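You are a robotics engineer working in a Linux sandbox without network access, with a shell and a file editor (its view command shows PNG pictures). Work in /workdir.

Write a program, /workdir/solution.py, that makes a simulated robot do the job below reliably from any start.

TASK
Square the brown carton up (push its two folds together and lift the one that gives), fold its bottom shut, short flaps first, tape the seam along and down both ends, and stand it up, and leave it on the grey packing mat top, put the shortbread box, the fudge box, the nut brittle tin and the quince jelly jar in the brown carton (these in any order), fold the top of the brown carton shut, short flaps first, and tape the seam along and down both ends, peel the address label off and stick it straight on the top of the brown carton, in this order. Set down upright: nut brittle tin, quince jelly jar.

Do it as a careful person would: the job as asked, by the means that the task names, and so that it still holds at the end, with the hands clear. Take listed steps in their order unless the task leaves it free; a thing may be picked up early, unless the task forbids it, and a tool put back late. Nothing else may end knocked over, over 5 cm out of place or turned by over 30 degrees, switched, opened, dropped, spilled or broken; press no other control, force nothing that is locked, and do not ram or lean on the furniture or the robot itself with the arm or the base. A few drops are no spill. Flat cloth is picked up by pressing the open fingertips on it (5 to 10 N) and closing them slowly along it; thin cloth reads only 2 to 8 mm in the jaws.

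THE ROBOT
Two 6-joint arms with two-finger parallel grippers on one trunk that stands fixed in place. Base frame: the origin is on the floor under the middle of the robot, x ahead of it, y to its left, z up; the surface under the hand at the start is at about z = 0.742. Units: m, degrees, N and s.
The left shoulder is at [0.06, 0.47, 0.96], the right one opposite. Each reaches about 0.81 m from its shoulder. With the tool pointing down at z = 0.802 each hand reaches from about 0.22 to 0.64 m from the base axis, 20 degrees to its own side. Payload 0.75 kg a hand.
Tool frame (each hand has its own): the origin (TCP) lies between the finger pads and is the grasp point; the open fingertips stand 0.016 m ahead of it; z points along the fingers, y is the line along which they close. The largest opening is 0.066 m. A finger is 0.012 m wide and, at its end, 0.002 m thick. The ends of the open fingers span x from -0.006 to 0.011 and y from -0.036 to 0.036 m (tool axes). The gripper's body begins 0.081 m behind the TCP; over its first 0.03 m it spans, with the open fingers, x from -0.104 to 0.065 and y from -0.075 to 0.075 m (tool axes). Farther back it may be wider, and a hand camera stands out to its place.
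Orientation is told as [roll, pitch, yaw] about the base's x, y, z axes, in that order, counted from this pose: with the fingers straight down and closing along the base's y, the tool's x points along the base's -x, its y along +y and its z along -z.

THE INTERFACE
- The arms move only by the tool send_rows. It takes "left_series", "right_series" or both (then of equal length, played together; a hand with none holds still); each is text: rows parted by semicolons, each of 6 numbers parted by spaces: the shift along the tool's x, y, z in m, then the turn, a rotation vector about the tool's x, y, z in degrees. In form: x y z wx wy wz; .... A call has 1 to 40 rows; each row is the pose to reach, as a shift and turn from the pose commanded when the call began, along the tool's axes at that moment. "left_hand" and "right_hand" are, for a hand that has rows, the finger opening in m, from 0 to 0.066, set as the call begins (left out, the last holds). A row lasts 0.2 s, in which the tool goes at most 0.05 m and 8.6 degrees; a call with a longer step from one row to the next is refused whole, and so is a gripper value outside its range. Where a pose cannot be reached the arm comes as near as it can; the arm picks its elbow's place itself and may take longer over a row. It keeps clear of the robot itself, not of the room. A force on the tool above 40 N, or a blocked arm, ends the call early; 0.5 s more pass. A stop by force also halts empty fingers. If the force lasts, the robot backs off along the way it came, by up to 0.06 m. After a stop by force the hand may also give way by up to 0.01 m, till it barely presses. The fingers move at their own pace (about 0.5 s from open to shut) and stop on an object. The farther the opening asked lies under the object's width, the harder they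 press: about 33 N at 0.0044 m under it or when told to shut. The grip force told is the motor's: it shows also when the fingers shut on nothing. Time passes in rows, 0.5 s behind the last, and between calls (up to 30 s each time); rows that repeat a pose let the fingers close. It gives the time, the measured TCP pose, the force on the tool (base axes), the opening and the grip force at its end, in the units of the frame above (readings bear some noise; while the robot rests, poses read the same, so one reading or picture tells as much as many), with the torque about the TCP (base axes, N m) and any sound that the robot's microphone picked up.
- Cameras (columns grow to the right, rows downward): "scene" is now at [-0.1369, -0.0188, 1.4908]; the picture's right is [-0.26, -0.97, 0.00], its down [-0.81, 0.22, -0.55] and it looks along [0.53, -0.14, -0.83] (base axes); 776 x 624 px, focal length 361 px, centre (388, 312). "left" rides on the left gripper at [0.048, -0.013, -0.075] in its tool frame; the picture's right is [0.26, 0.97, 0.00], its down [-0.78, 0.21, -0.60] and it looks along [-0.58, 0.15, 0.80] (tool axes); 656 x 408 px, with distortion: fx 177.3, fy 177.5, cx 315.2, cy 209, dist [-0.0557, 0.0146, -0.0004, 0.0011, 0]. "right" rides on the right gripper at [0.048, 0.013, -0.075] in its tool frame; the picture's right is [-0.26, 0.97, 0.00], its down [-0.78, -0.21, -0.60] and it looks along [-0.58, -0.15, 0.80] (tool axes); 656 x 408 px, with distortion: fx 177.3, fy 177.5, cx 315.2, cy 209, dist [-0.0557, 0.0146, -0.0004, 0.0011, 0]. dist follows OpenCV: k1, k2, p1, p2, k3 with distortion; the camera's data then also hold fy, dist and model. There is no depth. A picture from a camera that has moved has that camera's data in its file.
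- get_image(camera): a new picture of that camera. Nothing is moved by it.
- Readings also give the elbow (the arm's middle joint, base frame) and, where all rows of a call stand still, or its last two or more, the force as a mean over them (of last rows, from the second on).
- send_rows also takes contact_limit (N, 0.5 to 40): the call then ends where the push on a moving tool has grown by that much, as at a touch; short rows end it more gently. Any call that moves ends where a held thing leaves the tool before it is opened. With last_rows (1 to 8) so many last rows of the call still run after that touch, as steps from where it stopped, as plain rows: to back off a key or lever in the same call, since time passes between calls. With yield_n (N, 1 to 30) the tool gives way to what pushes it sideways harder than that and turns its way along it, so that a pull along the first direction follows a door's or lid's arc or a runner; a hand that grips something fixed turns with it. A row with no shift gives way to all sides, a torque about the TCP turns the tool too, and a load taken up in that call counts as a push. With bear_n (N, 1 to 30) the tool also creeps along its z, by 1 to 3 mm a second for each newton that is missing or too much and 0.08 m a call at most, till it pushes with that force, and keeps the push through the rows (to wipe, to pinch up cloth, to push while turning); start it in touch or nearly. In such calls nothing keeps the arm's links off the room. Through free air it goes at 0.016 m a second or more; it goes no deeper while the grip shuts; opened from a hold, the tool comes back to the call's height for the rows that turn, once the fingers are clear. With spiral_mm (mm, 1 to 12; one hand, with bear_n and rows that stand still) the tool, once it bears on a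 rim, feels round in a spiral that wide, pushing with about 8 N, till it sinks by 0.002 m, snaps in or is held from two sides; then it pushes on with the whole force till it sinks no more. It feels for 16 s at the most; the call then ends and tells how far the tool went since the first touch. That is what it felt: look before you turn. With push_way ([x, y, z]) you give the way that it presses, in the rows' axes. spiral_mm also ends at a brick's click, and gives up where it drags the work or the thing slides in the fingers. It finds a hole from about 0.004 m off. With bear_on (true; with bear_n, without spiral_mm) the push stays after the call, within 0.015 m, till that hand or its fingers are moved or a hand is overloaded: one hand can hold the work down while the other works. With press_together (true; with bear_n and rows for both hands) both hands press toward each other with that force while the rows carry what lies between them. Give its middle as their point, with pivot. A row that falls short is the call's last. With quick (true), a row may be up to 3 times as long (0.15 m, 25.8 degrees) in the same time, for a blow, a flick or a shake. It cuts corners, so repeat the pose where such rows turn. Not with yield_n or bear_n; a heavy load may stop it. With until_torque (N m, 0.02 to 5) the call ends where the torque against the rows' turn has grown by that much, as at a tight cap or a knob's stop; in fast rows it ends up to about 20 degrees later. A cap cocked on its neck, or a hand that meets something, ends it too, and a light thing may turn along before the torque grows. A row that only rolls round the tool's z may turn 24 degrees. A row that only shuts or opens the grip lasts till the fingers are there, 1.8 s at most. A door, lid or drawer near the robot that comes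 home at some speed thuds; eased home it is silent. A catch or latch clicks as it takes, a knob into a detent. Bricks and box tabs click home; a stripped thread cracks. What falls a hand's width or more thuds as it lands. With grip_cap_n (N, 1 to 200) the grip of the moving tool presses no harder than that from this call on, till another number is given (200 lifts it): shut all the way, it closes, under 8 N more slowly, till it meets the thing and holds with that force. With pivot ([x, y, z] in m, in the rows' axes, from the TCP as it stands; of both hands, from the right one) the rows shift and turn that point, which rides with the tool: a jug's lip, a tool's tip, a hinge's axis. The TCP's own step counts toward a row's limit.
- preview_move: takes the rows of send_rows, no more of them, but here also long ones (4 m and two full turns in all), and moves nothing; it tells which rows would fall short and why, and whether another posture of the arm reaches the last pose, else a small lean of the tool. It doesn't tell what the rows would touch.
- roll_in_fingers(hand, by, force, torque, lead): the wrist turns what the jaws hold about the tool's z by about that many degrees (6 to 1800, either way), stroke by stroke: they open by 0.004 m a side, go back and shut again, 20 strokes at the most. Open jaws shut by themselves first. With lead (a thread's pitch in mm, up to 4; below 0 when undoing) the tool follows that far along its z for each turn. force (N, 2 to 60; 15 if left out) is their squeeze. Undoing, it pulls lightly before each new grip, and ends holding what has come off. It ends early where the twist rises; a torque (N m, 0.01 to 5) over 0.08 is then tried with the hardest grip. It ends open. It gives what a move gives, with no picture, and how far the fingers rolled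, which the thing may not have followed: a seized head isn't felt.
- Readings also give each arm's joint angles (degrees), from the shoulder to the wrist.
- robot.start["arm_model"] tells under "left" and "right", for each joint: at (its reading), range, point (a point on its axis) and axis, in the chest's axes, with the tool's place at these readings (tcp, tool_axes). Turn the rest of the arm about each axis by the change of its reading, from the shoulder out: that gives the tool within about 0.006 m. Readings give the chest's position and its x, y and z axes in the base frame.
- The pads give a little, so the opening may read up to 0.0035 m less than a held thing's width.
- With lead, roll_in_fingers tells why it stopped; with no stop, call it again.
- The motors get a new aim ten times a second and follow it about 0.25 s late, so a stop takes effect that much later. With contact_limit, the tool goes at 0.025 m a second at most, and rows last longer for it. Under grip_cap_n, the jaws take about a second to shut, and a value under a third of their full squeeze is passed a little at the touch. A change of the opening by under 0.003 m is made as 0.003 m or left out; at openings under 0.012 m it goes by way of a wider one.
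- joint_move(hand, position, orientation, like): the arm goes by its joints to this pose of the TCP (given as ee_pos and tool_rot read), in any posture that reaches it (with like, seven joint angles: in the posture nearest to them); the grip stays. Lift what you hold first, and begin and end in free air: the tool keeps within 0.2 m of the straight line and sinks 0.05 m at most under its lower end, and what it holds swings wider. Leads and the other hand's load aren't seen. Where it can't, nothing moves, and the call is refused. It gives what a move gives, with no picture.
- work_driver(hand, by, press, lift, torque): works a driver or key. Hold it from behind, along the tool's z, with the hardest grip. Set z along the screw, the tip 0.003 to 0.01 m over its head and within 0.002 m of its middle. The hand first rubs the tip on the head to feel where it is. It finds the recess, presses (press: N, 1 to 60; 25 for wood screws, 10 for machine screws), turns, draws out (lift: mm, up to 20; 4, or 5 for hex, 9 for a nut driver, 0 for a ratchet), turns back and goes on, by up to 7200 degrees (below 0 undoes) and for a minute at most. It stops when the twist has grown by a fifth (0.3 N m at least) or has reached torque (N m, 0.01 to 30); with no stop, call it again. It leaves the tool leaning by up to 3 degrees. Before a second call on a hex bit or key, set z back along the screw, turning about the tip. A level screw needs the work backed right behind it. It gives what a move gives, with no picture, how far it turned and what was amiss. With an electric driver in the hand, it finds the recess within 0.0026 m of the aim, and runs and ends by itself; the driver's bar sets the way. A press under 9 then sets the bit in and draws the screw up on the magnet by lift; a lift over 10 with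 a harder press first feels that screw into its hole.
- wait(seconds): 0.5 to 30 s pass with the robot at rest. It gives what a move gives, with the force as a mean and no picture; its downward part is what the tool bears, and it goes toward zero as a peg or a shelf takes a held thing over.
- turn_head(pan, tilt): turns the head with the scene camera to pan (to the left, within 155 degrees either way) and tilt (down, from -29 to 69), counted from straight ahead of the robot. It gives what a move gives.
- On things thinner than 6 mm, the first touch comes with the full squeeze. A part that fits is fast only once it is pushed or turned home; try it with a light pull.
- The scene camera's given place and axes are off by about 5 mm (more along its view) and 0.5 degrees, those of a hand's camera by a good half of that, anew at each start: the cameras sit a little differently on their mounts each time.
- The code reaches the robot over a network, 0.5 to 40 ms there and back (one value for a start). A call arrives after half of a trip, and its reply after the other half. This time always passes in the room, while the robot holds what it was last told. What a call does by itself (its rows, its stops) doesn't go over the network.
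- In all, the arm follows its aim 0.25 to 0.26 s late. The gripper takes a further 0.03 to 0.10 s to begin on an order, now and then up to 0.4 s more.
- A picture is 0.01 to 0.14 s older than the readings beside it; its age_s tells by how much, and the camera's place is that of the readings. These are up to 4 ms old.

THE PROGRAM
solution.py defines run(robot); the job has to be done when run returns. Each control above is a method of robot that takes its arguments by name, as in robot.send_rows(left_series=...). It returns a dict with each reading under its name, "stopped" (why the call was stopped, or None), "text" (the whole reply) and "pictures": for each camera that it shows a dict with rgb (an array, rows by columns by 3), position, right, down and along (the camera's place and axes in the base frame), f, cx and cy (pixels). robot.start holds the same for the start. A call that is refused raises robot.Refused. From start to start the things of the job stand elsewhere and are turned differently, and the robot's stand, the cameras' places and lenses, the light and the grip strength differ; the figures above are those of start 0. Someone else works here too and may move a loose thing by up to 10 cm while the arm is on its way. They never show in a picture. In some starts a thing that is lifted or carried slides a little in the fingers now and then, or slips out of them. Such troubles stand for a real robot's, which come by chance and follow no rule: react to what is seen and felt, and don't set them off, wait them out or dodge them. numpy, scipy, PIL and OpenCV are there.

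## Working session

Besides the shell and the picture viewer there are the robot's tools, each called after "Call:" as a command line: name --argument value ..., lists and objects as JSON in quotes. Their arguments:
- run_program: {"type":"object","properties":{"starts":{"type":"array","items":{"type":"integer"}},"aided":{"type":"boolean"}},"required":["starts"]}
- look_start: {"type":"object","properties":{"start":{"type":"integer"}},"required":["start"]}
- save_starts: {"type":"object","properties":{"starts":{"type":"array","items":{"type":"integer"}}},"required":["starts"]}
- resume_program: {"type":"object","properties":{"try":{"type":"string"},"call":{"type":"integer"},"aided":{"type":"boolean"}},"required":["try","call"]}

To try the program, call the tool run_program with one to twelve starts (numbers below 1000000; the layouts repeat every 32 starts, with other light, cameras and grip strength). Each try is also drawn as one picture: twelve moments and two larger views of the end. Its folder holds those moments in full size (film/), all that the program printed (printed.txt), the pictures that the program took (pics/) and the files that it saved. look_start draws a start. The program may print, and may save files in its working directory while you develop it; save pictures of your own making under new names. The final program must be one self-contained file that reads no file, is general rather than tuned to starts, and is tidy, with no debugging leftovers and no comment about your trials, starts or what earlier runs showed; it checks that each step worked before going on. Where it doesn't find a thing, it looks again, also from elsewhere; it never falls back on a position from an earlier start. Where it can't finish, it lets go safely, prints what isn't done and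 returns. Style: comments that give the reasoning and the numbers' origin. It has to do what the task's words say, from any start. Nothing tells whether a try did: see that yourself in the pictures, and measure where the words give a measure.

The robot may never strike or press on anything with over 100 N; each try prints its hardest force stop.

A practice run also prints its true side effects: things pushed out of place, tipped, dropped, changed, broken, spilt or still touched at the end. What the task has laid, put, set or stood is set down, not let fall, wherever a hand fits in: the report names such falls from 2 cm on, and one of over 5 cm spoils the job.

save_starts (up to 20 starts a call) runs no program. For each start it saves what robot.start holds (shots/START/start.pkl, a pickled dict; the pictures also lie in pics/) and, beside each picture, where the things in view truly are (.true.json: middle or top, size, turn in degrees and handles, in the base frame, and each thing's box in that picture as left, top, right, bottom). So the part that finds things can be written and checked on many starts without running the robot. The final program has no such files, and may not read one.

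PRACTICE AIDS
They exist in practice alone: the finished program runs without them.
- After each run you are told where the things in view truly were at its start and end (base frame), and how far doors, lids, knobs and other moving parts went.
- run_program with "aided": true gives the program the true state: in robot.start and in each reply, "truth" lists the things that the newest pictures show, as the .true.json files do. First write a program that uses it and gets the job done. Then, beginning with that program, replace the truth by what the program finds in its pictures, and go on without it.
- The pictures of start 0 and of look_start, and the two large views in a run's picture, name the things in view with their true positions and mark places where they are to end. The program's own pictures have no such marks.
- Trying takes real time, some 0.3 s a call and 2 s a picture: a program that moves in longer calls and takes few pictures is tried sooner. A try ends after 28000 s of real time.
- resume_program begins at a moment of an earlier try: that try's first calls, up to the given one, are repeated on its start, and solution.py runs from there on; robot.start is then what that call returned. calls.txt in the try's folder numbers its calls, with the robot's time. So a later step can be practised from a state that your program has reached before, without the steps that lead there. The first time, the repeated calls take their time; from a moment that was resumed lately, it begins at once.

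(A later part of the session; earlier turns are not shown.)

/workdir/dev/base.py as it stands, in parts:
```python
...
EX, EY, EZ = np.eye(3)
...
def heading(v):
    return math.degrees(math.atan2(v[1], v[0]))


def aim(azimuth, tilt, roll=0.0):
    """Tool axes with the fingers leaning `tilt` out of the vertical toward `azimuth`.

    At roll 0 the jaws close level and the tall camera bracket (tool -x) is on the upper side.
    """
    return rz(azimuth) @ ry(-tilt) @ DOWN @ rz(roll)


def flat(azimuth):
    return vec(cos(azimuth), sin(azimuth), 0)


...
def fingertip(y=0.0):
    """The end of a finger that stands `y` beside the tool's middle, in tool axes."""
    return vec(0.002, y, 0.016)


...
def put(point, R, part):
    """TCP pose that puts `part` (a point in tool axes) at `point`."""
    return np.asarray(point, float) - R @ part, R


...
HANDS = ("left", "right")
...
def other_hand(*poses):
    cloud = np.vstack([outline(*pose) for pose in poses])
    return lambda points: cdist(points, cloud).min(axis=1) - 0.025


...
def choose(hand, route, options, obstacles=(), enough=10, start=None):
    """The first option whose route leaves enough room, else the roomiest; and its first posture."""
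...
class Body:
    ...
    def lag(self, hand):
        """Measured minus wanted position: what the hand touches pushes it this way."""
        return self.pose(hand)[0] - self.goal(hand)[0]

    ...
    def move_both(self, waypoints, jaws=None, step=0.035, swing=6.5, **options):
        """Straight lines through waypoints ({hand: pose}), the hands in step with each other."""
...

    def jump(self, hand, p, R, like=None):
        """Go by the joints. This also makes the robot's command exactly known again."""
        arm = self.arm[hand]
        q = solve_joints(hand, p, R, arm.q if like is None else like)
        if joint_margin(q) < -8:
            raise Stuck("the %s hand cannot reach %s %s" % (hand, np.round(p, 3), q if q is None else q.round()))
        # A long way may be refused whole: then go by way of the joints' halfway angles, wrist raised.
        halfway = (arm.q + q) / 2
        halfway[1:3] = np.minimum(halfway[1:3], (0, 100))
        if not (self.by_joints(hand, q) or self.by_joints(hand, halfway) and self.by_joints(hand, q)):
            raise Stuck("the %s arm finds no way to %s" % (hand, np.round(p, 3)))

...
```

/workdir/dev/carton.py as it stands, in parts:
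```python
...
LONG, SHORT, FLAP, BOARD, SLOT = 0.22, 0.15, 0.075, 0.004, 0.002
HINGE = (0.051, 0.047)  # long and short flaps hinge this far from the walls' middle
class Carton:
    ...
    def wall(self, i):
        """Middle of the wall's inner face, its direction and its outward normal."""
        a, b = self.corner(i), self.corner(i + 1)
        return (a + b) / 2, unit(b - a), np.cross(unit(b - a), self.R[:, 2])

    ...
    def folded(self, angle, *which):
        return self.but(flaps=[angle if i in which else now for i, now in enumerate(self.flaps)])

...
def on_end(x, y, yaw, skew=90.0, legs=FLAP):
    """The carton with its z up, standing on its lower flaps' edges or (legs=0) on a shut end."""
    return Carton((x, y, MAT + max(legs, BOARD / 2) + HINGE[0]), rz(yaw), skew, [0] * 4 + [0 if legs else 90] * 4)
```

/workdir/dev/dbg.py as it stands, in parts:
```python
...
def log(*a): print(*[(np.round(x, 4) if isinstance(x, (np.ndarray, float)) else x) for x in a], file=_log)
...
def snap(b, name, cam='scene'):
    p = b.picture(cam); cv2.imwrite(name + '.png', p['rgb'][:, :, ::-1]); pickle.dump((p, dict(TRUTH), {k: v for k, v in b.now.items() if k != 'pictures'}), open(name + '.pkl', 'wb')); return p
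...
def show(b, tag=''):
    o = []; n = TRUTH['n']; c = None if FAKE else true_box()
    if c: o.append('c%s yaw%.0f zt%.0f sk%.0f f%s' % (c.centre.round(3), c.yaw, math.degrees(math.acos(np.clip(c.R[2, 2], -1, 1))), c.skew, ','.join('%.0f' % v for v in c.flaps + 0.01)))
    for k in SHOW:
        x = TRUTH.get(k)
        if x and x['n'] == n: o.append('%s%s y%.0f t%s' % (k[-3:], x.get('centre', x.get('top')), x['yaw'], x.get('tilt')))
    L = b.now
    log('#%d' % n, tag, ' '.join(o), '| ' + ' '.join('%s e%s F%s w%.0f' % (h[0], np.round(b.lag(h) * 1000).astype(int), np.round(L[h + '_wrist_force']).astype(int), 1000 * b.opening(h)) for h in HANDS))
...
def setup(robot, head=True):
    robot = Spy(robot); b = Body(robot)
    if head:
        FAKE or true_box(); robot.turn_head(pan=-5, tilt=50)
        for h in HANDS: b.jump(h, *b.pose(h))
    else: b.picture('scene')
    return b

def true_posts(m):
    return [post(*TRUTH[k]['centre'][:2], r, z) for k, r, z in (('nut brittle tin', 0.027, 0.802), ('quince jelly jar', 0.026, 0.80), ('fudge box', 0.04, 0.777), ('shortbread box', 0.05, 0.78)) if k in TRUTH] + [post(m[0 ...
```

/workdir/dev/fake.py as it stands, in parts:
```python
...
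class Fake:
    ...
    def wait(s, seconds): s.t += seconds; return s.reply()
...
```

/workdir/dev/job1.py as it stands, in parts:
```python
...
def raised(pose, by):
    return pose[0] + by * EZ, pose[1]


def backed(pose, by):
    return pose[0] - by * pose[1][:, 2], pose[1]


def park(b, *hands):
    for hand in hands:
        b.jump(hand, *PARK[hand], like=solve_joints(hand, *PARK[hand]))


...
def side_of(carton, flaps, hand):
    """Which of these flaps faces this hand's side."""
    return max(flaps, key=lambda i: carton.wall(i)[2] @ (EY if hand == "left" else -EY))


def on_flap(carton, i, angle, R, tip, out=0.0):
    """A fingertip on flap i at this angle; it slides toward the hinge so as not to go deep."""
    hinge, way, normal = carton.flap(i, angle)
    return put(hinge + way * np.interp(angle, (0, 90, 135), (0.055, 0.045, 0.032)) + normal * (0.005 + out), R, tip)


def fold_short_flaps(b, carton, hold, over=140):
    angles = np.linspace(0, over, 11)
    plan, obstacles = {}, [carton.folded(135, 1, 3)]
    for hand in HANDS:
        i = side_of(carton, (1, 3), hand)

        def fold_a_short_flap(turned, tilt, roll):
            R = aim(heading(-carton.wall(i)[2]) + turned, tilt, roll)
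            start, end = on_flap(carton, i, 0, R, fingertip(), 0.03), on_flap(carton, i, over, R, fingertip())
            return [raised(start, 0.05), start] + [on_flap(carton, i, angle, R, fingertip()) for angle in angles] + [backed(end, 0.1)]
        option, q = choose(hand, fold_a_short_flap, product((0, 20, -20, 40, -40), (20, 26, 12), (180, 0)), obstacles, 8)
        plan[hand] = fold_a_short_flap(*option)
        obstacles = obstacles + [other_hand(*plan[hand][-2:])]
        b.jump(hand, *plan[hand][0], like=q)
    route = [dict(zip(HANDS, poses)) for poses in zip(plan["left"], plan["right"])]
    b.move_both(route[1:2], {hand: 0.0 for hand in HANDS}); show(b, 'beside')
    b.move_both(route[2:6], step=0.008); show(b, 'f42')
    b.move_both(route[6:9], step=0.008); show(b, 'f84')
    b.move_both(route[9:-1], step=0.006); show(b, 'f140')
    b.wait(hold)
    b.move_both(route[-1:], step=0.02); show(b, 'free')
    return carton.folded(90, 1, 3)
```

```bash
cd /workdir; ./lg 70 170
```

```text
== runs/024_start4
#4 D c[ 0.379 -0.175  0.868] yaw-128 zt0 sk95 f0,0,-1,0,0,0,0,0 | l e[ 1 -1 -5] F[ 3 -3  1] w50 r e[ 1  0 -3] F[3 0 3] w51
r carry_the_carton room 25 (0, 0, -1) [53 13 71  0 97  1]
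#6 astride c[ 0.379 -0.175  0.868] yaw-128 zt0 sk95 f0,0,-1,0,0,0,0,0 | l e[ 1 -1 -5] F[ 2 -2  3] w50 r e[ 0  0 -1] F[1 1 2] w51
#7 grip c[ 0.38  -0.178  0.868] yaw-127 zt0 sk93 f-1,0,-1,0,0,0,0,0 | l e[ 1 -1 -5] F[ 2 -2  2] w50 r e[ 0  0 -2] F[0 2 4] w2
#8 over c[ 0.432 -0.131  0.881] yaw-99 zt4 sk87 f-2,0,-1,0,0,0,0,0 | l e[ 1 -1 -5] F[ 3 -2 -1] w50 r e[-1  0 -1] F[-4 -6 -2] w2
#9 down c[ 0.43  -0.13   0.869] yaw-98 zt1 sk86 f-1,0,-1,0,0,0,0,0 | l e[ 0 -1 -5] F[ 2 -2  1] w50 r e[0 1 1] F[-4 -6 -2] w2
#10 let go c[ 0.43  -0.131  0.868] yaw-99 zt0 sk86 f-1,0,-1,0,0,0,0,0 | l e[ 0 -1 -5] F[ 3 -1  0] w50 r e[0 1 1] F[-1 -2 -1] w40
#11 away c[ 0.43  -0.131  0.868] yaw-99 zt0 sk86 f-1,0,-1,0,0,0,0,0 | l e[ 0 -1 -5] F[ 2 -1  0] w50 r e[ 0  0 -1] F[-2 -3 -3] w40
#14 F0 c[ 0.43  -0.131  0.868] yaw-98 zt0 sk86 f-1,0,-1,0,0,0,0,0 | l e[ 0 -1 -5] F[ 3 -2  1] w50 r e[ 0  1 -3] F[4 2 2] w40
l fold_a_short_flap room 1 (20, 26, 180) [ 43  37  43  16  79 141]
r fold_a_short_flap room 4 (40, 20, 0) [  19    8   86   20   89 -100]
#17 beside c[ 0.43  -0.131  0.868] yaw-99 zt0 sk86 f-1,0,-1,0,0,0,0,0 | l e[ 0  1 -1] F[ 7 -7  0] w0 r e[ 0 -1  0] F[0 2 3] w0
#18 f42 c[ 0.431 -0.132  0.868] yaw-97 zt0 sk84 f-1,35,-1,25,0,0,0,0 | l e[22 17  3] F[-6 13  0] w0 r e[ 5 -8  1] F[-6 -6  3] w0
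#19 f84 c[ 0.43  -0.132  0.868] yaw-97 zt0 sk84 f-5,68,-8,61,0,0,0,0 | l e[20 11 13] F[-1  6 12] w0 r e[ 5 -5 12] F[-1 -4 19] w0
#20 f140 c[ 0.419 -0.129  0.867] yaw-97 zt0 sk87 f-2,102,1,86,0,0,0,0 | l e[ 1 -8 29] F[  8 -12  12] w0 r e[-3 19 19] F[ 6  9 12] w0
#22 free c[ 0.419 -0.132  0.868] yaw-94 zt0 sk88 f-1,58,1,49,0,0,0,0 | l e[-1 -1  0] F[ 7 -7 -1] w0 r e[1 1 0] F[ 1  1 -4] w0
#25 E c[ 0.419 -0.132  0.868] yaw-94 zt0 sk88 f-1,58,1,49,2,0,0,0 | l e[ 1 -2 -5] F[ 4 -2  1] w0 r e[ 1  2 -3] F[3 1 3] w0
r carry_the_carton room 20 (2, 15, 1) [ 32  33  40  12  97 -52]
#28 astride c[ 0.419 -0.132  0.868] yaw-94 zt0 sk88 f-1,58,1,49,2,0,-1,0 | l e[ 1 -1 -5] F[ 3 -1  0] w0 r e[ 0  0 -2] F[1 0 2] w50
#29 grip c[ 0.418 -0.132  0.868] yaw-94 zt0 sk88 f-1,58,1,49,2,0,-1,0 | l e[ 1 -1 -5] F[ 2 -2  0] w0 r e[ 0 -1 -3] F[ 0 -1  3] w2
#30 over c[ 0.458 -0.103  0.879] yaw166 zt4 sk87 f-1,58,-2,49,2,0,-1,0 | l e[ 0 -1 -6] F[ 2 -1  1] w0 r e[-1 -1 -2] F[ 0  0 -3] w2
#31 down c[ 0.46  -0.102  0.874] yaw166 zt4 sk87 f-1,58,1,49,2,0,-1,0 | l e[ 0 -1 -6] F[ 3 -1  1] w0 r e[ 1 -1  1] F[-5 -6 -2] w2
#32 let go c[ 0.463 -0.103  0.868] yaw166 zt0 sk87 f-1,58,1,49,2,0,-1,0 | l e[ 0 -1 -6] F[ 2 -1  0] w0 r e[ 1 -1  1] F[2 2 1] w40
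#33 away c[ 0.464 -0.103  0.868] yaw166 zt0 sk87 f-1,58,1,49,1,0,-1,0 | l e[ 0 -1 -6] F[ 2 -1  1] w0 r e[0 0 1] F[ 1  1 -3] w40
#36 F c[ 0.464 -0.103  0.868] yaw166 zt0 sk87 f-1,58,1,49,1,0,-1,0 | l e[ 0 -1 -6] F[ 2 -1  0] w0 r e[ 2  1 -3] F[4 1 1] w40
```

```bash
cd /workdir
python3 - <<'E'
s=open('dev/base.py').read()
s=s.replace('''    def jump(self''','''    def follow(self, waypoints, most=0.035, **options):
        """Go through waypoints against a springy load, leaning on by what the hands lag after each."""
        for waypoint in waypoints:
            if not self.move_both([waypoint], **options):
                return False
            for hand in waypoint:
                trim = self.arm[hand].trim - 0.8 * self.lag(hand)
                self.arm[hand].trim = trim * min(1.0, most / np.linalg.norm(trim))
            show(self, 'follow')
        return True

    def relax(self, *hands):
        """The next move no longer leans on anything."""
        for hand in hands:
            self.arm[hand].trim = np.zeros(3)

    def jump(self''',1)
open('dev/base.py','w').write(s)
s=open('dev/job1.py').read()
s=s.replace("np.interp(angle, (0, 90, 135), (0.055, 0.045, 0.032))","np.interp(angle, (0, 90, 135), (0.055, 0.055, 0.04))")
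s+='''

def fold_long_flaps(b, carton, at=0.04):
    """Both hands fold a long flap each; then the left one holds both, a finger either side of the seam."""
    seam = carton.R[:, 0] * -np.sign(carton.R[0, 0])  # toward the robot
    shut = carton.folded(90, 0, 1, 2, 3)
    top = carton.centre + (HINGE[0] + BOARD / 2) * EZ
    angles = np.linspace(0, 90, 8)

    def folding(hand, R, tip):
        i = side_of(carton, (0, 2), hand)
        poses = [on_flap(carton, i, 0, R, tip, 0.03)] + [on_flap(carton, i, angle, R, tip) for angle in angles]
        poses = [(p + at * seam, R) for p, R in poses]
        return [raised(poses[0], 0.05)] + poses

    def hold_both_flaps(tilt, roll):
        R = aim(heading(seam) + 135, tilt, roll)
        leading = fingertip(0.035 * -np.sign(R[1, 1]))
        return folding("left", R, leading) + [put(top + (at - 0.025) * seam + 0.003 * EZ, R, fingertip())]

    def fold_a_long_flap(turned, tilt, roll):
        route = folding("right", aim(heading(seam) - 90 + turned, tilt, roll), fingertip())
        return route + [(route[-1][0] + 0.025 * flat(heading(seam) + 90), route[-1][1])]

    option, q = choose("left", hold_both_flaps, product((50, 42, 35), (180, 0)), [shut], 8)
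    left = hold_both_flaps(*option)
    b.jump("left", *left[0], like=q)
    option, q = choose("right", fold_a_long_flap, product((0, -20, 20, -40), (55, 45, 65), (180, 0)), [shut, other_hand(*left[-2:])], 8)
    right = fold_a_long_flap(*option)
    b.jump("right", *right[0], like=q)
    route = [dict(zip(HANDS, poses)) for poses in zip(left, right)]
    b.move_both(route[1:3], {"left": 0.066, "right": 0.0}, step=0.015); show(b, 'beside')
    b.follow(route[3:-1] + route[-2:-1], step=0.008)
    snap(b, 'G')
    return shut
'''
open('dev/job1.py','w').write(s)
E
cat > dev/e13.py <<'E'


look = true_carton
def run(robot):
    b = setup(robot, False); m = (0.46, -0.16); posts = true_posts(m)
    park(b, *HANDS)
    try:
        c = look(b, on_end(0.464, -0.103, 166, 87).folded(55, 1, 3)); show(b, 'F')
        fold_long_flaps(b, c)
    except Stuck as e: log('STUCK', e)
E
./mk job1 e13; python3 dev/fake.py 4; cut -c1-150 tmp/fake/log.txt | grep -E 'room|STUCK'
```

```text
fake 4 ok: calls 13 time 17
l hold_both_flaps room 20 (50, 0) [ 41  20  81  26  33 -34]
r fold_a_long_flap room 23 (0, 55, 180) [  18   -5  119 -117  -51  -93]
```

Call:
resume_program --try "runs/024_start4" --call 36 --aided true

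```text
start 4: the program ran to its end; ended at 43 s after 4 calls; force stops 0; side effects: none; picture: runs/025_start4/film.png
truly, at the start (base frame, m): grey packing mat top top [0.46, -0.16, 0.741], turned -90.0 degrees; shortbread box middle [0.419, 0.221, 0.76], turned -85.0 degrees; brown carton inside top [0.415, -0.085, 0.82], turned -90.0 degrees; fudge box middle [0.31, 0.113, 0.758], turned 94.0 degrees; nut brittle tin middle [0.491, 0.116, 0.771], turned -117.0 degrees; quince jelly jar middle [0.486, 0.243, 0.769], turned -96.0 degrees; address label middle [0.58, 0.15, 0.815], turned -90.0 degrees; brown carton left bottom flap middle [0.375, -0.05, 0.75], turned to 0.0 degrees (shut 90.0, open 0.0); brown carton front bottom flap middle [0.371, -0.085, 0.743], turned to 0.0 degrees (shut 90.0, open 0.0); brown carton back bottom flap middle [0.371, -0.235, 0.752], turned to 0.0 degrees (shut 90.0, open 0.0); brown carton left wall middle [0.46, -0.05, 0.75], turned to 2.0 degrees (shut 90.0, open 0.0); brown carton back wall middle [0.46, -0.235, 0.752], turned to 178.0 degrees (shut 90.0, open 0.0); label feeder middle [0.606, 0.15, 0.777], turned -90.0 degrees; brown carton left top flap middle [0.545, -0.05, 0.75], turned to 0.0 degrees (shut 90.0, open 0.0); brown carton front top flap middle [0.549, -0.085, 0.743], turned to 0.0 degrees (shut 90.0, open 0.0)
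truly, at the end (base frame, m): grey packing mat top top [0.46, -0.16, 0.741], turned -90.0 degrees; shortbread box middle [0.419, 0.221, 0.76], turned -85.0 degrees; brown carton inside top [0.466, -0.082, 0.82], turned -98.0 degrees; fudge box middle [0.31, 0.113, 0.758], turned 94.0 degrees; nut brittle tin middle [0.491, 0.116, 0.771], turned -117.0 degrees; quince jelly jar middle [0.486, 0.243, 0.769], turned -96.0 degrees; address label middle [0.58, 0.15, 0.815], turned -90.0 degrees; red tape gun middle [0.479, -0.463, 0.769], turned 5.0 degrees; brown carton back bottom flap middle [0.401, -0.224, 0.752], turned to 0.0 degrees (shut 90.0, open 0.0); brown carton back wall middle [0.489, -0.236, 0.752], turned to 178.0 degrees (shut 90.0, open 0.0); yellow dot key middle [0.321, -0.755, 0.749], turned 0.0 degrees; blue dot key middle [0.38, -0.755, 0.749], turned 0.0 degrees
truly, parts that move: brown carton left bottom flap turns from 90 (shut) to 0 (open) degrees: 0 at the start, 0 to 0.4 on the way, 0.4 at the end; brown carton front bottom flap turns from 90 (shut) to 0 (open) degrees: 0 at the start, 0 to 0.1 on the way, 0 at the end; brown carton back bottom flap turns from 90 (shut) to 0 (open) degrees: 0 at the start, 0 to 0 on the way, 0 at the end; brown carton left wall turns from 90 (shut) to 0 (open) degrees: 2 at the start, 2 to 2 on the way, 2 at the end; brown carton back wall turns from 90 (shut) to 0 (open) degrees: 178 at the start, 178 to 178 on the way, 178 at the end; brown carton left top flap turns from 90 (shut) to 0 (open) degrees: 0 at the start, 0 to 0 on the way, 0 at the end; brown carton front top flap turns from 90 (shut) to 0 (open) degrees: 0 at the start, 0 to 0 on the way, -0 at the end; brown carton back top flap turns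 from 90 (shut) to 0 (open) degrees: 0 at the start, 0 to 0 on the way, 0 at the end
```

```bash
cd /workdir; ./lg 70 170; head -3 runs/024_start4/calls.txt;  tail -2 runs/024_start4/calls.txt
```

```text
== runs/025_start4
#4 F c[ 0.499 -0.162  0.747] yaw-98 zt90 sk2 f0,0,0,0,0,0,0,0 | l e[ 1 -1 -5] F[ 4 -2  1] w0 r e[-1 -1 -9] F[ 1  1 -3] w60
l hold_both_flaps room -180 None None
STUCK the left hand has no way to hold both flaps
1 1.1 s turn_head
2 1.8 s joint_move
3 2.5 s joint_move
116 170.9 s joint_move
117 170.9 s get_image
```

Call:
resume_program --try "runs/024_start4" --call 117 --aided true

```text
start 4: the program ran to its end; ended at 181 s after 11 calls; force stops 0; side effects: parcel back bottom is still touched; parcel front bottom is still touched; picture: runs/026_start4/film.png
truly, at the start (base frame, m): grey packing mat top top [0.46, -0.16, 0.741], turned -90.0 degrees; shortbread box middle [0.419, 0.221, 0.76], turned -85.0 degrees; brown carton inside top [0.415, -0.085, 0.82], turned -90.0 degrees; fudge box middle [0.31, 0.113, 0.758], turned 94.0 degrees; nut brittle tin middle [0.491, 0.116, 0.771], turned -117.0 degrees; quince jelly jar middle [0.486, 0.243, 0.769], turned -96.0 degrees; address label middle [0.58, 0.15, 0.815], turned -90.0 degrees; brown carton left bottom flap middle [0.375, -0.05, 0.75], turned to 0.0 degrees (shut 90.0, open 0.0); brown carton front bottom flap middle [0.371, -0.085, 0.743], turned to 0.0 degrees (shut 90.0, open 0.0); brown carton back bottom flap middle [0.371, -0.235, 0.752], turned to 0.0 degrees (shut 90.0, open 0.0); brown carton left wall middle [0.46, -0.05, 0.75], turned to 2.0 degrees (shut 90.0, open 0.0); brown carton back wall middle [0.46, -0.235, 0.752], turned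 to 178.0 degrees (shut 90.0, open 0.0); label feeder middle [0.606, 0.15, 0.777], turned -90.0 degrees; brown carton left top flap middle [0.545, -0.05, 0.75], turned to 0.0 degrees (shut 90.0, open 0.0); brown carton front top flap middle [0.549, -0.085, 0.743], turned to 0.0 degrees (shut 90.0, open 0.0)
truly, at the end (base frame, m): brown carton middle [0.536, -0.022, 0.871], turned 165.0 degrees; shortbread box middle [0.419, 0.221, 0.76], turned -85.0 degrees; fudge box middle [0.31, 0.113, 0.758], turned 94.0 degrees; nut brittle tin middle [0.491, 0.116, 0.771], turned -117.0 degrees; quince jelly jar middle [0.486, 0.243, 0.769], turned -96.0 degrees; address label middle [0.58, 0.15, 0.815], turned -90.0 degrees; brown carton front bottom flap middle [0.535, -0.026, 0.959], turned to 4.3 degrees (shut 90.0, open 0.0); brown carton back bottom flap middle [0.498, -0.17, 0.957], turned to 3.4 degrees (shut 90.0, open 0.0); brown carton right bottom flap middle [0.44, -0.077, 0.936], turned to 58.2 degrees (shut 90.0, open 0.0); brown carton back wall middle [0.498, -0.171, 0.868], turned to 89.7 degrees (shut 90.0, open 0.0); brown carton right wall middle [0.409, -0.068, 0.869], turned to 90.3 degrees (shut 90.0, open 0.0); brown carton left bottom flap middle [0.597, -0.119, 0.941], turned to 48.6 degrees (shut 90.0, open 0.0); brown carton back top flap middle [0.498, -0.17, 0.779], turned to -0.7 degrees (shut 90.0, open 0.0); brown carton right top flap middle [0.409, -0.066, 0.784], turned to 0.3 degrees (shut 90.0, open 0.0); brown carton front top flap middle [0.536, -0.021, 0.782], turned to 1.2 degrees (shut 90.0, open 0.0); brown carton left wall middle [0.625, -0.125, 0.869], turned to 90.3 degrees (shut 90.0, open 0.0)
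truly, parts that move: brown carton left bottom flap turns from 90 (shut) to 0 (open) degrees: 0 at the start, 0 to 86.1 on the way, 48.6 at the end; brown carton front bottom flap turns from 90 (shut) to 0 (open) degrees: 0 at the start, -5.2 to 4.5 on the way, 4.3 at the end; brown carton back bottom flap turns from 90 (shut) to 0 (open) degrees: 0 at the start, -7.8 to 4.3 on the way, 3.4 at the end; brown carton left wall turns from 90 (shut) to 0 (open) degrees: 2 at the start, 2 to 95.1 on the way, 90.3 at the end; brown carton back wall turns from 90 (shut) to 0 (open) degrees: 178 at the start, 84.9 to 178 on the way, 89.7 at the end; brown carton left top flap turns from 90 (shut) to 0 (open) degrees: 0 at the start, 0 to 0 on the way, -0 at the end; brown carton front top flap turns from 90 (shut) to 0 (open) degrees: 0 at the start, 0 to 1.3 on the way, 1.2 at the end; brown carton right bottom flap turns from 90 (shut) to 0 (open) degrees: 0.1 at the start, 0.1 to 102.5 on the way, 58.2 at the end
```

```bash
cd /workdir; ./lg 70 170
```

```text
== runs/026_start4
#4 F c[ 0.464 -0.103  0.868] yaw166 zt0 sk87 f-1,58,1,49,0,0,-1,0 | l e[ 0 -1 -5] F[2 0 1] w0 r e[ 1  1 -4] F[3 2 2] w40
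l hold_both_flaps room 20 (50, 0) [ 41  20  82  25  33 -33]
r fold_a_long_flap room 29 (0, 55, 180) [ 18  -5 119  63  51  87]
#7 beside c[ 0.464 -0.105  0.868] yaw164 zt0 sk88 f2,58,3,49,1,0,-0,0 | l e[3 3 0] F[-3  5  1] w66 r e[ 2 -3  1] F[-4 -4  0] w0
#8 follow c[ 0.472 -0.104  0.868] yaw161 zt0 sk90 f4,58,4,49,1,0,-0,0 | l e[17 17  0] F[-2 10  1] w65 r e[ 6 -9 -1] F[-6 -8  0] w0
#9 follow c[ 0.493 -0.101  0.868] yaw162 zt0 sk90 f5,58,4,49,1,0,-1,0 | l e[33 30  3] F[-1 20  4] w64 r e[ 11 -17  -4] F[-10 -20   0] w0
STOP 10 stopped in row 2 (left hand): the arm was blocked (hand on something outside); the commanded pose is now the m
```

```bash
cd /workdir
python3 - <<'E'
s=open('dev/job1.py').read()
old=s[s.index("    b.move_both(route[2:6], step=0.008); show(b, 'f42')"):s.index("    return carton.folded(90, 1, 3)")]
new='''    b.follow(route[2:-1] + route[-2:-1] * 2, step=0.008)
    snap(b, 'over')
    b.wait(hold); show(b, 'held')
    b.relax(*HANDS)
    b.move_both(route[-1:], step=0.02); show(b, 'free')
'''
s=s.replace(old,new)
s=s.replace("product((0, 20, -20, 40, -40), (20, 26, 12), (180, 0)), obstacles, 8)","product((0, 20, -20, 40, -40), (26, 20, 32), (180, 0)), obstacles, 8)")
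open('dev/job1.py','w').write(s)
E
cat > dev/e12.py <<'E'


look = true_carton
def run(robot):
    b = setup(robot, False); m = (0.46, -0.16); posts = true_posts(m)
    park(b, *HANDS)
    try:
        c = look(b, on_end(0.43, -0.131, -98, 86)); show(b, 'D')
        c = fold_short_flaps(b, c, 8, 145); park(b, *HANDS); c = look(b, c); show(b, 'E'); snap(b, 'E')
    except Stuck as e: log('STUCK', e)
E
./mk job1 e12; python3 dev/fake.py 4; cut -c1-150 tmp/fake/log.txt | grep -E 'room|STUCK'
```

```text
fake 4 ok: calls 22 time 34
l fold_a_short_flap room 5 (20, 32, 0) [ 42  32  53  21  70 -43]
r fold_a_short_flap room 5 (20, 32, 0) [ 13   3  97  33  79 -91]
```

Call:
resume_program --try "runs/024_start4" --call 95 --aided true

```text
start 4: the program ran to its end; ended at 166 s after 27 calls; force stops 0; side effects: none; picture: runs/027_start4/film.png
truly, at the start (base frame, m): grey packing mat top top [0.46, -0.16, 0.741], turned -90.0 degrees; shortbread box middle [0.419, 0.221, 0.76], turned -85.0 degrees; brown carton inside top [0.415, -0.085, 0.82], turned -90.0 degrees; fudge box middle [0.31, 0.113, 0.758], turned 94.0 degrees; nut brittle tin middle [0.491, 0.116, 0.771], turned -117.0 degrees; quince jelly jar middle [0.486, 0.243, 0.769], turned -96.0 degrees; address label middle [0.58, 0.15, 0.815], turned -90.0 degrees; brown carton left bottom flap middle [0.375, -0.05, 0.75], turned to 0.0 degrees (shut 90.0, open 0.0); brown carton front bottom flap middle [0.371, -0.085, 0.743], turned to 0.0 degrees (shut 90.0, open 0.0); brown carton back bottom flap middle [0.371, -0.235, 0.752], turned to 0.0 degrees (shut 90.0, open 0.0); brown carton left wall middle [0.46, -0.05, 0.75], turned to 2.0 degrees (shut 90.0, open 0.0); brown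 carton back wall middle [0.46, -0.235, 0.752], turned to 178.0 degrees (shut 90.0, open 0.0); label feeder middle [0.606, 0.15, 0.777], turned -90.0 degrees; brown carton left top flap middle [0.545, -0.05, 0.75], turned to 0.0 degrees (shut 90.0, open 0.0); brown carton front top flap middle [0.549, -0.085, 0.743], turned to 0.0 degrees (shut 90.0, open 0.0)
truly, at the end (base frame, m): brown carton middle [0.355, -0.192, 0.868], turned -20.0 degrees; shortbread box middle [0.419, 0.221, 0.76], turned -85.0 degrees; brown carton inside top [0.381, -0.12, 0.913], turned -20.0 degrees; fudge box middle [0.31, 0.113, 0.758], turned 94.0 degrees; nut brittle tin middle [0.491, 0.116, 0.771], turned -117.0 degrees; quince jelly jar middle [0.486, 0.243, 0.769], turned -96.0 degrees; address label middle [0.58, 0.15, 0.815], turned -90.0 degrees; brown carton front bottom flap middle [0.355, -0.192, 0.957], turned to -0.9 degrees (shut 90.0, open 0.0); brown carton right bottom flap middle [0.535, -0.221, 0.949], turned to -25.7 degrees (shut 90.0, open 0.0); brown carton left bottom flap middle [0.315, -0.104, 0.945], turned to -37.4 degrees (shut 90.0, open 0.0); brown carton left wall middle [0.323, -0.126, 0.868], turned to 39.1 degrees (shut 90.0, open 0.0); brown carton back bottom flap middle [0.498, -0.139, 0.957], turned to -1.2 degrees (shut 90.0, open 0.0); red tape gun middle [0.479, -0.463, 0.769], turned 5.0 degrees; brown carton right wall middle [0.53, -0.206, 0.868], turned to 39.1 degrees (shut 90.0, open 0.0); brown carton front top flap middle [0.355, -0.191, 0.779], turned to 1.4 degrees (shut 90.0, open 0.0); brown carton back wall middle [0.498, -0.14, 0.868], turned to 140.9 degrees (shut 90.0, open 0.0)
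truly, parts that move: brown carton left bottom flap turns from 90 (shut) to 0 (open) degrees: 0 at the start, -66.8 to 6.4 on the way, -37.4 at the end; brown carton front bottom flap turns from 90 (shut) to 0 (open) degrees: 0 at the start, -2.1 to 0 on the way, -0.9 at the end; brown carton back bottom flap turns from 90 (shut) to 0 (open) degrees: 0 at the start, -1.7 to 0 on the way, -1.2 at the end; brown carton left wall turns from 90 (shut) to 0 (open) degrees: 2 at the start, 2 to 95.1 on the way, 39.1 at the end; brown carton back wall turns from 90 (shut) to 0 (open) degrees: 178 at the start, 84.9 to 178 on the way, 140.9 at the end; brown carton left top flap turns from 90 (shut) to 0 (open) degrees: 0 at the start, -1.2 to 0 on the way, -1.2 at the end; brown carton front top flap turns from 90 (shut) to 0 (open) degrees: 0 at the start, -0.3 to 1.8 on the way, 1.4 at the end; brown carton right bottom flap turns from 90 (shut) to 0 (open) degrees: 0.1 at the start, -63.9 to 6.1 on the way, -25.7 at the end
```

```bash
cd /workdir; ./lg 70 170
```

```text
== runs/027_start4
#4 D c[ 0.43  -0.131  0.868] yaw-98 zt0 sk86 f-1,0,-1,0,0,0,0,0 | l e[ 0 -1 -5] F[ 3 -1  1] w50 r e[ 0  1 -4] F[4 2 2] w40
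l fold_a_short_flap room 5 (20, 32, 180) [ 42  32  54  21  69 137]
r fold_a_short_flap room 5 (20, 32, 180) [12  3 97 33 79 88]
#7 beside c[ 0.43  -0.131  0.868] yaw-98 zt0 sk86 f-1,0,-1,0,0,0,0,0 | l e[-1  0 -5] F[ 1 -1  2] w0 r e[-1  0  0] F[1 0 2] w0
#8 follow c[ 0.43  -0.133  0.868] yaw-98 zt0 sk86 f-1,3,-1,3,0,0,0,0 | l e[ 3  2 -2] F[-6  8 -1] w0 r e[ 1 -1  1] F[-5 -3 -1] w0
#9 follow c[ 0.436 -0.133  0.868] yaw-84 zt0 sk64 f-1,6,-1,6,0,0,0,0 | l e[6 5 1] F[-6  8 -1] w0 r e[ 1 -2 -1] F[-5 -3  0] w0
#10 follow c[ 0.43  -0.135  0.868] yaw-73 zt0 sk43 f-2,5,-2,5,0,0,1,0 | l e[-1 -1  1] F[-6  8 -1] w0 r e[ 0 -1  0] F[-4 -4 -1] w0
#11 follow c[ 0.432 -0.135  0.868] yaw-68 zt0 sk33 f-1,4,-1,4,0,0,0,0 | l e[0 0 0] F[-6  8 -1] w0 r e[ 0  1 -1] F[-5 -4  0] w0
#12 follow c[ 0.432 -0.137  0.868] yaw-61 zt0 sk28 f-1,3,-2,3,-0,0,0,0 | l e[ 0 -1  0] F[-6  8 -1] w0 r e[0 0 1] F[-5 -4  1] w0
#13 follow c[ 0.428 -0.135  0.868] yaw-55 zt0 sk24 f-1,2,-1,3,-0,0,-0,0 | l e[-2 -2  1] F[-5  9  1] w0 r e[ 0 -2  0] F[ 1 -2  3] w0
#14 follow c[ 0.429 -0.133  0.868] yaw-49 zt0 sk24 f-1,2,-1,3,-0,0,-0,0 | l e[-1  0 -2] F[1 1 3] w0 r e[-1  1  1] F[ 1 -2  3] w0
#15 follow c[ 0.428 -0.133  0.868] yaw-47 zt0 sk24 f-1,2,-1,2,-0,0,-0,0 | l e[-2 -3  6] F[ 5 -5  4] w0 r e[0 5 2] F[1 0 7] w0
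#16 follow c[ 0.428 -0.133  0.868] yaw-47 zt0 sk24 f-1,-1,-1,-4,-0,0,0,0 | l e[ 0 -3 17] F[ 7 -6  9] w0 r e[ 2  7 10] F[ 2  1 17] w0
#17 follow c[ 0.433 -0.128  0.868] yaw-47 zt0 sk24 f-1,-15,-1,-9,-0,-3,5,0 | l e[ 6 -1 23] F[ 5 -3 18] w0 r e[ 6  3 12] F[ 0  0 24] w0
#18 follow c[ 0.438 -0.124  0.868] yaw-38 zt0 sk15 f-1,-64,-1,-17,-0,-1,-2,0 | l e[ 2 -7 27] F[ 2  3 31] w0 r e[ -1 -14 -16] F[ 1 -3  7] w0
#19 follow c[ 0.431 -0.135  0.868] yaw-31 zt0 sk5 f-1,-51,-1,-57,2,-1,-2,0 | l e[ 7  6 -1] F[2 1 6] w0 r e[ 0 -3 -1] F[ 1 -2 -1] w0
#20 follow c[ 0.426 -0.136  0.868] yaw-26 zt0 sk4 f-1,-36,-1,-64,2,-1,-2,-1 | l e[ -4   1 -10] F[1 0 5] w0 r e[-3  2  0] F[-3 -2  0] w0
#22 held c[ 0.425 -0.138  0.868] yaw-26 zt1 sk5 f-1,-30,-1,-67,2,-1,-2,-1 | l e[ -6   1 -12] F[0 2 4] w0 r e[-4  6  0] F[-1  0  1] w0
#23 free c[ 0.426 -0.166  0.868] yaw-20 zt0 sk39 f-1,-26,-1,-37,1,-1,-2,-1 | l e[ 0  0 -1] F[ 6 -7 -1] w0 r e[0 0 0] F[ 0  0 -4] w0
#26 E c[ 0.426 -0.166  0.868] yaw-20 zt0 sk39 f-1,-26,-1,-37,1,-1,-2,-1 | l e[ 1 -1 -5] F[ 4 -2  2] w0 r e[ 2  2 -3] F[4 2 2] w0
```

```bash
cd /workdir
python3 - <<'E'
s=open('dev/job1.py').read()
s=s.replace("product((0, 20, -20, 40, -40), (26, 20, 32), (180, 0)), obstacles, 8)","product((0,), (30,), (180,)), obstacles, 8)")
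s=s.replace("b.move_both(route[1:2], {hand: 0.0 for hand in HANDS}); show(b, 'beside')","b.move_both(route[1:2], {hand: 0.055 for hand in HANDS}); show(b, 'beside')")
open('dev/job1.py','w').write(s)
E
./mk job1 e12; python3 dev/fake.py 4; cut -c1-150 tmp/fake/log.txt | grep -E 'room|STUCK'
```

```text
fake 4 ok: calls 2 time 4
l fold_a_short_flap room -180 None None
STUCK the left hand has no way to fold a short flap
```

Call:
resume_program --try "runs/024_start4" --call 95 --aided true

```text
start 4: the program ran to its end; ended at 133 s after 4 calls; force stops 0; side effects: none; picture: runs/028_start4/film.png
truly, at the start (base frame, m): grey packing mat top top [0.46, -0.16, 0.741], turned -90.0 degrees; shortbread box middle [0.419, 0.221, 0.76], turned -85.0 degrees; brown carton inside top [0.415, -0.085, 0.82], turned -90.0 degrees; fudge box middle [0.31, 0.113, 0.758], turned 94.0 degrees; nut brittle tin middle [0.491, 0.116, 0.771], turned -117.0 degrees; quince jelly jar middle [0.486, 0.243, 0.769], turned -96.0 degrees; address label middle [0.58, 0.15, 0.815], turned -90.0 degrees; brown carton left bottom flap middle [0.375, -0.05, 0.75], turned to 0.0 degrees (shut 90.0, open 0.0); brown carton front bottom flap middle [0.371, -0.085, 0.743], turned to 0.0 degrees (shut 90.0, open 0.0); brown carton back bottom flap middle [0.371, -0.235, 0.752], turned to 0.0 degrees (shut 90.0, open 0.0); brown carton left wall middle [0.46, -0.05, 0.75], turned to 2.0 degrees (shut 90.0, open 0.0); brown carton back wall middle [0.46, -0.235, 0.752], turned to 178.0 degrees (shut 90.0, open 0.0); label feeder middle [0.606, 0.15, 0.777], turned -90.0 degrees; brown carton left top flap middle [0.545, -0.05, 0.75], turned to 0.0 degrees (shut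 90.0, open 0.0); brown carton front top flap middle [0.549, -0.085, 0.743], turned to 0.0 degrees (shut 90.0, open 0.0)
truly, at the end (base frame, m): brown carton middle [0.355, -0.115, 0.868], turned -98.0 degrees; shortbread box middle [0.419, 0.221, 0.76], turned -85.0 degrees; fudge box middle [0.31, 0.113, 0.758], turned 94.0 degrees; nut brittle tin middle [0.491, 0.116, 0.771], turned -117.0 degrees; quince jelly jar middle [0.486, 0.243, 0.769], turned -96.0 degrees; address label middle [0.58, 0.15, 0.815], turned -90.0 degrees; brown carton right bottom flap middle [0.414, -0.242, 0.953], turned to 0.1 degrees (shut 90.0, open 0.0); brown carton right wall middle [0.414, -0.242, 0.868], turned to 86.5 degrees (shut 90.0, open 0.0); brown carton front bottom flap middle [0.354, -0.115, 0.957], turned to -1.4 degrees (shut 90.0, open 0.0); brown carton right top flap middle [0.414, -0.242, 0.783], turned to 0.3 degrees (shut 90.0, open 0.0); brown carton back bottom flap middle [0.506, -0.147, 0.957], turned to -1.2 degrees (shut 90.0, open 0.0); red tape gun middle [0.479, -0.463, 0.769], turned 5.0 degrees; brown carton left bottom flap middle [0.446, -0.021, 0.953], turned to 0.2 degrees (shut 90.0, open 0.0); brown carton back wall middle [0.505, -0.147, 0.868], turned to 93.5 degrees (shut 90.0, open 0.0); brown carton left wall middle [0.447, -0.02, 0.868], turned to 86.5 degrees (shut 90.0, open 0.0); brown carton front top flap middle [0.355, -0.115, 0.779], turned to 0.2 degrees (shut 90.0, open 0.0)
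truly, parts that move: brown carton left bottom flap turns from 90 (shut) to 0 (open) degrees: 0 at the start, 0 to 0.2 on the way, 0.2 at the end; brown carton front bottom flap turns from 90 (shut) to 0 (open) degrees: 0 at the start, -1.4 to 0 on the way, -1.4 at the end; brown carton back bottom flap turns from 90 (shut) to 0 (open) degrees: 0 at the start, -1.2 to 0 on the way, -1.2 at the end; brown carton left wall turns from 90 (shut) to 0 (open) degrees: 2 at the start, 2 to 86.5 on the way, 86.5 at the end; brown carton back wall turns from 90 (shut) to 0 (open) degrees: 178 at the start, 93.5 to 178 on the way, 93.5 at the end; brown carton left top flap turns from 90 (shut) to 0 (open) degrees: 0 at the start, 0 to 0 on the way, 0 at the end; brown carton front top flap turns from 90 (shut) to 0 (open) degrees: 0 at the start, 0 to 0.2 on the way, 0.2 at the end; brown carton right bottom flap turns from 90 (shut) to 0 (open) degrees: 0.1 at the start, 0.1 to 0.1 on the way, 0.1 at the end
```

```bash
cd /workdir; ./lg 70 170
```

```text
== runs/028_start4
#4 D c[ 0.43  -0.131  0.868] yaw-98 zt0 sk86 f-1,0,-1,0,0,0,0,0 | l e[ 0 -1 -5] F[ 3 -1  1] w50 r e[ 0  1 -4] F[4 2 2] w40
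l fold_a_short_flap room -180 None None
STUCK the left hand has no way to fold a short flap
```

```bash
cd /workdir; python3 - <<'E'
s=open('dev/job1.py').read()
old=s[s.index("        def fold_a_short_flap("):s.index("        plan[hand] = fold_a_short_flap")]
new='''        def fold_a_short_flap(last, roll):
            def at(angle, out=0.0):
                R = aim(heading(-carton.wall(i)[2]), np.interp(angle, (0, 40, 120), (55, 55, last)), roll)
                return on_flap(carton, i, angle, R, fingertip(), out)
            return [raised(at(0, 0.04), 0.04), at(0, 0.03)] + [at(angle) for angle in angles] + [backed(at(over), 0.09)]
        option, q = choose(hand, fold_a_short_flap, ((30, 180),), obstacles, 8)
'''
s=s.replace(old,new)
open('dev/job1.py','w').write(s)
E
./mk job1 e12; python3 dev/fake.py 4; cut -c1-150 tmp/fake/log.txt | grep -E 'room|STUCK'
```

```text
fake 4 ok: calls 22 time 34
l fold_a_short_flap room -0 (30, 180) [32 33 66 56 68 94]
r fold_a_short_flap room -0 (30, 180) [  2  -4 120  62  65  75]
```

Call:
resume_program --try "runs/024_start4" --call 95 --aided true

```text
start 4: the program ran to its end; ended at 161 s after 23 calls; force stops 1, the hardest at 45 N; side effects: none; picture: runs/029_start4/film.png
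truly, at the start (base frame, m): grey packing mat top top [0.46, -0.16, 0.741], turned -90.0 degrees; shortbread box middle [0.419, 0.221, 0.76], turned -85.0 degrees; brown carton inside top [0.415, -0.085, 0.82], turned -90.0 degrees; fudge box middle [0.31, 0.113, 0.758], turned 94.0 degrees; nut brittle tin middle [0.491, 0.116, 0.771], turned -117.0 degrees; quince jelly jar middle [0.486, 0.243, 0.769], turned -96.0 degrees; address label middle [0.58, 0.15, 0.815], turned -90.0 degrees; brown carton left bottom flap middle [0.375, -0.05, 0.75], turned to 0.0 degrees (shut 90.0, open 0.0); brown carton front bottom flap middle [0.371, -0.085, 0.743], turned to 0.0 degrees (shut 90.0, open 0.0); brown carton back bottom flap middle [0.371, -0.235, 0.752], turned to 0.0 degrees (shut 90.0, open 0.0); brown carton left wall middle [0.46, -0.05, 0.75], turned to 2.0 degrees (shut 90.0, open 0.0); brown carton back wall middle [0.46, -0.235, 0.752], turned to 178.0 degrees (shut 90.0, open 0.0); label feeder middle [0.606, 0.15, 0.777], turned -90.0 degrees; brown carton left top flap middle [0.545, -0.05, 0.75], turned to 0.0 degrees (shut 90.0, open 0.0); brown carton front top flap middle [0.549, -0.085, 0.743], turned to 0.0 degrees (shut 90.0, open 0.0)
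truly, at the end (base frame, m): brown carton middle [0.351, -0.109, 0.868], turned -98.0 degrees; shortbread box middle [0.419, 0.221, 0.76], turned -85.0 degrees; fudge box middle [0.31, 0.113, 0.758], turned 94.0 degrees; nut brittle tin middle [0.491, 0.116, 0.771], turned -117.0 degrees; quince jelly jar middle [0.486, 0.243, 0.769], turned -96.0 degrees; address label middle [0.58, 0.15, 0.815], turned -90.0 degrees; brown carton right bottom flap middle [0.417, -0.204, 0.938], turned to 52.6 degrees (shut 90.0, open 0.0); brown carton right wall middle [0.411, -0.233, 0.868], turned to 87.3 degrees (shut 90.0, open 0.0); brown carton front bottom flap middle [0.35, -0.108, 0.957], turned to -1.4 degrees (shut 90.0, open 0.0); brown carton right top flap middle [0.411, -0.233, 0.783], turned to 0.3 degrees (shut 90.0, open 0.0); brown carton back bottom flap middle [0.503, -0.137, 0.957], turned to -1.4 degrees (shut 90.0, open 0.0); red tape gun middle [0.479, -0.463, 0.769], turned 5.0 degrees; brown carton back wall middle [0.502, -0.137, 0.868], turned to 92.7 degrees (shut 90.0, open 0.0); brown carton left wall middle [0.443, -0.012, 0.868], turned to 87.3 degrees (shut 90.0, open 0.0); brown carton left bottom flap middle [0.436, -0.047, 0.93], turned to 66.9 degrees (shut 90.0, open 0.0); brown carton front top flap middle [0.352, -0.109, 0.779], turned to 1.3 degrees (shut 90.0, open 0.0)
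truly, parts that move: brown carton left bottom flap turns from 90 (shut) to 0 (open) degrees: 0 at the start, 0 to 113.8 on the way, 66.9 at the end; brown carton front bottom flap turns from 90 (shut) to 0 (open) degrees: 0 at the start, -3.3 to 0 on the way, -1.4 at the end; brown carton back bottom flap turns from 90 (shut) to 0 (open) degrees: 0 at the start, -2.3 to 0 on the way, -1.4 at the end; brown carton left wall turns from 90 (shut) to 0 (open) degrees: 2 at the start, 2 to 87.4 on the way, 87.3 at the end; brown carton back wall turns from 90 (shut) to 0 (open) degrees: 178 at the start, 92.6 to 178 on the way, 92.7 at the end; brown carton left top flap turns from 90 (shut) to 0 (open) degrees: 0 at the start, 0 to 0 on the way, -0 at the end; brown carton front top flap turns from 90 (shut) to 0 (open) degrees: 0 at the start, 0 to 2.5 on the way, 1.3 at the end; brown carton right bottom flap turns from 90 (shut) to 0 (open) degrees: 0.1 at the start, 0.1 to 90.9 on the way, 52.6 at the end
```

```bash
cd /workdir; ./lg 70 170
```

```text
== runs/029_start4
#4 D c[ 0.43  -0.131  0.868] yaw-98 zt0 sk86 f-1,0,-1,0,0,0,0,0 | l e[ 0 -1 -5] F[ 3 -1  1] w50 r e[ 0  1 -4] F[4 2 2] w40
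l fold_a_short_flap room 2 (30, 180) [32 33 65 56 69 94]
r fold_a_short_flap room 1 (30, 180) [  2  -4 120  62  65  75]
#7 beside c[ 0.43  -0.131  0.868] yaw-98 zt0 sk86 f-1,0,-1,0,0,0,0,0 | l e[-1 -1 -2] F[0 0 2] w55 r e[ 0 -1  1] F[ 1 -1  3] w55
#8 follow c[ 0.43  -0.131  0.868] yaw-98 zt0 sk86 f-1,3,-1,3,0,0,0,0 | l e[ 4  3 -1] F[-6  6  0] w55 r e[ 2 -3  1] F[-5 -3  0] w55
#9 follow c[ 0.431 -0.131  0.868] yaw-97 zt0 sk86 f-1,14,-1,11,0,0,0,0 | l e[10  8  1] F[-6  9  0] w55 r e[ 3 -5  0] F[-5 -6  0] w55
#10 follow c[ 0.43  -0.132  0.868] yaw-97 zt0 sk86 f-1,31,-1,31,0,0,0,0 | l e[5 4 1] F[-5  9  2] w55 r e[ 1 -2 -1] F[-6 -5  1] w55
#11 follow c[ 0.43  -0.133  0.868] yaw-97 zt0 sk85 f-2,46,-2,46,0,0,0,0 | l e[6 4 1] F[-6 12  3] w55 r e[ 1 -3  0] F[-6 -8  2] w55
#12 follow c[ 0.429 -0.132  0.868] yaw-96 zt0 sk86 f-2,63,-2,63,1,0,0,0 | l e[3 1 2] F[-1  8  4] w54 r e[-1  3  2] F[-4 -7  4] w55
#13 follow c[ 0.427 -0.132  0.868] yaw-96 zt0 sk87 f-2,77,-1,78,2,0,0,0 | l e[-4 -5  4] F[-5 10  4] w55 r e[-3  5  1] F[-5 -4  4] w55
#14 follow c[ 0.426 -0.132  0.868] yaw-96 zt0 sk87 f-2,88,-1,93,3,0,0,0 | l e[-6 -5  1] F[-5  9  4] w55 r e[-2  4  3] F[-6 -4  7] w55
#15 follow c[ 0.428 -0.132  0.868] yaw-96 zt0 sk87 f-3,91,-1,105,1,0,0,0 | l e[-5 -4  2] F[-5  6  4] w55 r e[ 1  6 12] F[-8 -6 19] w56
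STOP 16 stopped in row 2 (right hand): the force on the tool passed its limit at 45 N (the readings are from after the
#18 held c[ 0.429 -0.131  0.868] yaw-96 zt0 sk87 f-2,91,-1,114,1,0,0,0 | l e[-1  0 -1] F[ 6 -6  2] w55 r e[0 0 0] F[2 2 2] w55
#19 free c[ 0.427 -0.123  0.868] yaw-98 zt0 sk87 f-1,53,-1,67,1,0,0,0 | l e[ 0  2 -9] F[ 9 -8  1] w55 r e[ 0  0 -6] F[ 0  0 -4] w55
#22 E c[ 0.427 -0.123  0.868] yaw-98 zt0 sk87 f-1,53,-1,67,1,0,0,0 | l e[ 1 -1 -5] F[ 2 -2  1] w55 r e[ 2  2 -4] F[5 1 2] w55
```

```bash
cd /workdir; cat tmp/tile.py | head -30; ls runs/029_start4 runs/029_start4/film; python3 tmp/tile.py 2 2.5 runs/029_start4/over.png@300,170,560,400 runs/029_start4/E.png@300,170,560,400
```

```text
import sys,cv2,numpy as np
# usage: tile.py cols scale files...
cols=int(sys.argv[1]); sc=float(sys.argv[2]); ims=[]
for f in sys.argv[3:]:
    crop=None
    if '@' in f: f,c=f.split('@'); crop=list(map(int,c.split(',')))
    im=cv2.imread(f)
    if crop: im=im[crop[1]:crop[3],crop[0]:crop[2]]
    im=cv2.resize(im,None,fx=sc,fy=sc,interpolation=cv2.INTER_CUBIC if sc>1 else cv2.INTER_AREA)
    cv2.putText(im,f.split('/')[-1][:-4],(3,14),0,0.5,(0,255,255),1); ims.append(im)
H=max(i.shape[0] for i in ims); W=max(i.shape[1] for i in ims)
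ims=[cv2.copyMakeBorder(i,0,H-i.shape[0],0,W-i.shape[1],0) for i in ims]
while len(ims)%cols: ims.append(np.zeros_like(ims[0]))
cv2.imwrite('/workdir/tmp/m.png',np.vstack([np.hstack(ims[i:i+cols]) for i in range(0,len(ims),cols)]))
runs/029_start4:
E.pkl
E.png
calls.txt
film
film.png
log.txt
over.pkl
over.png
pics
printed.txt
solution.py

runs/029_start4/film:
00_132s.png
01_132s.png
02_132s.png
03_132s.png
04_133s.png
05_140s.png
06_147s.png
07_155s.png
08_161s.png
09_161s.png
10_161s.png
11_161s.png
```

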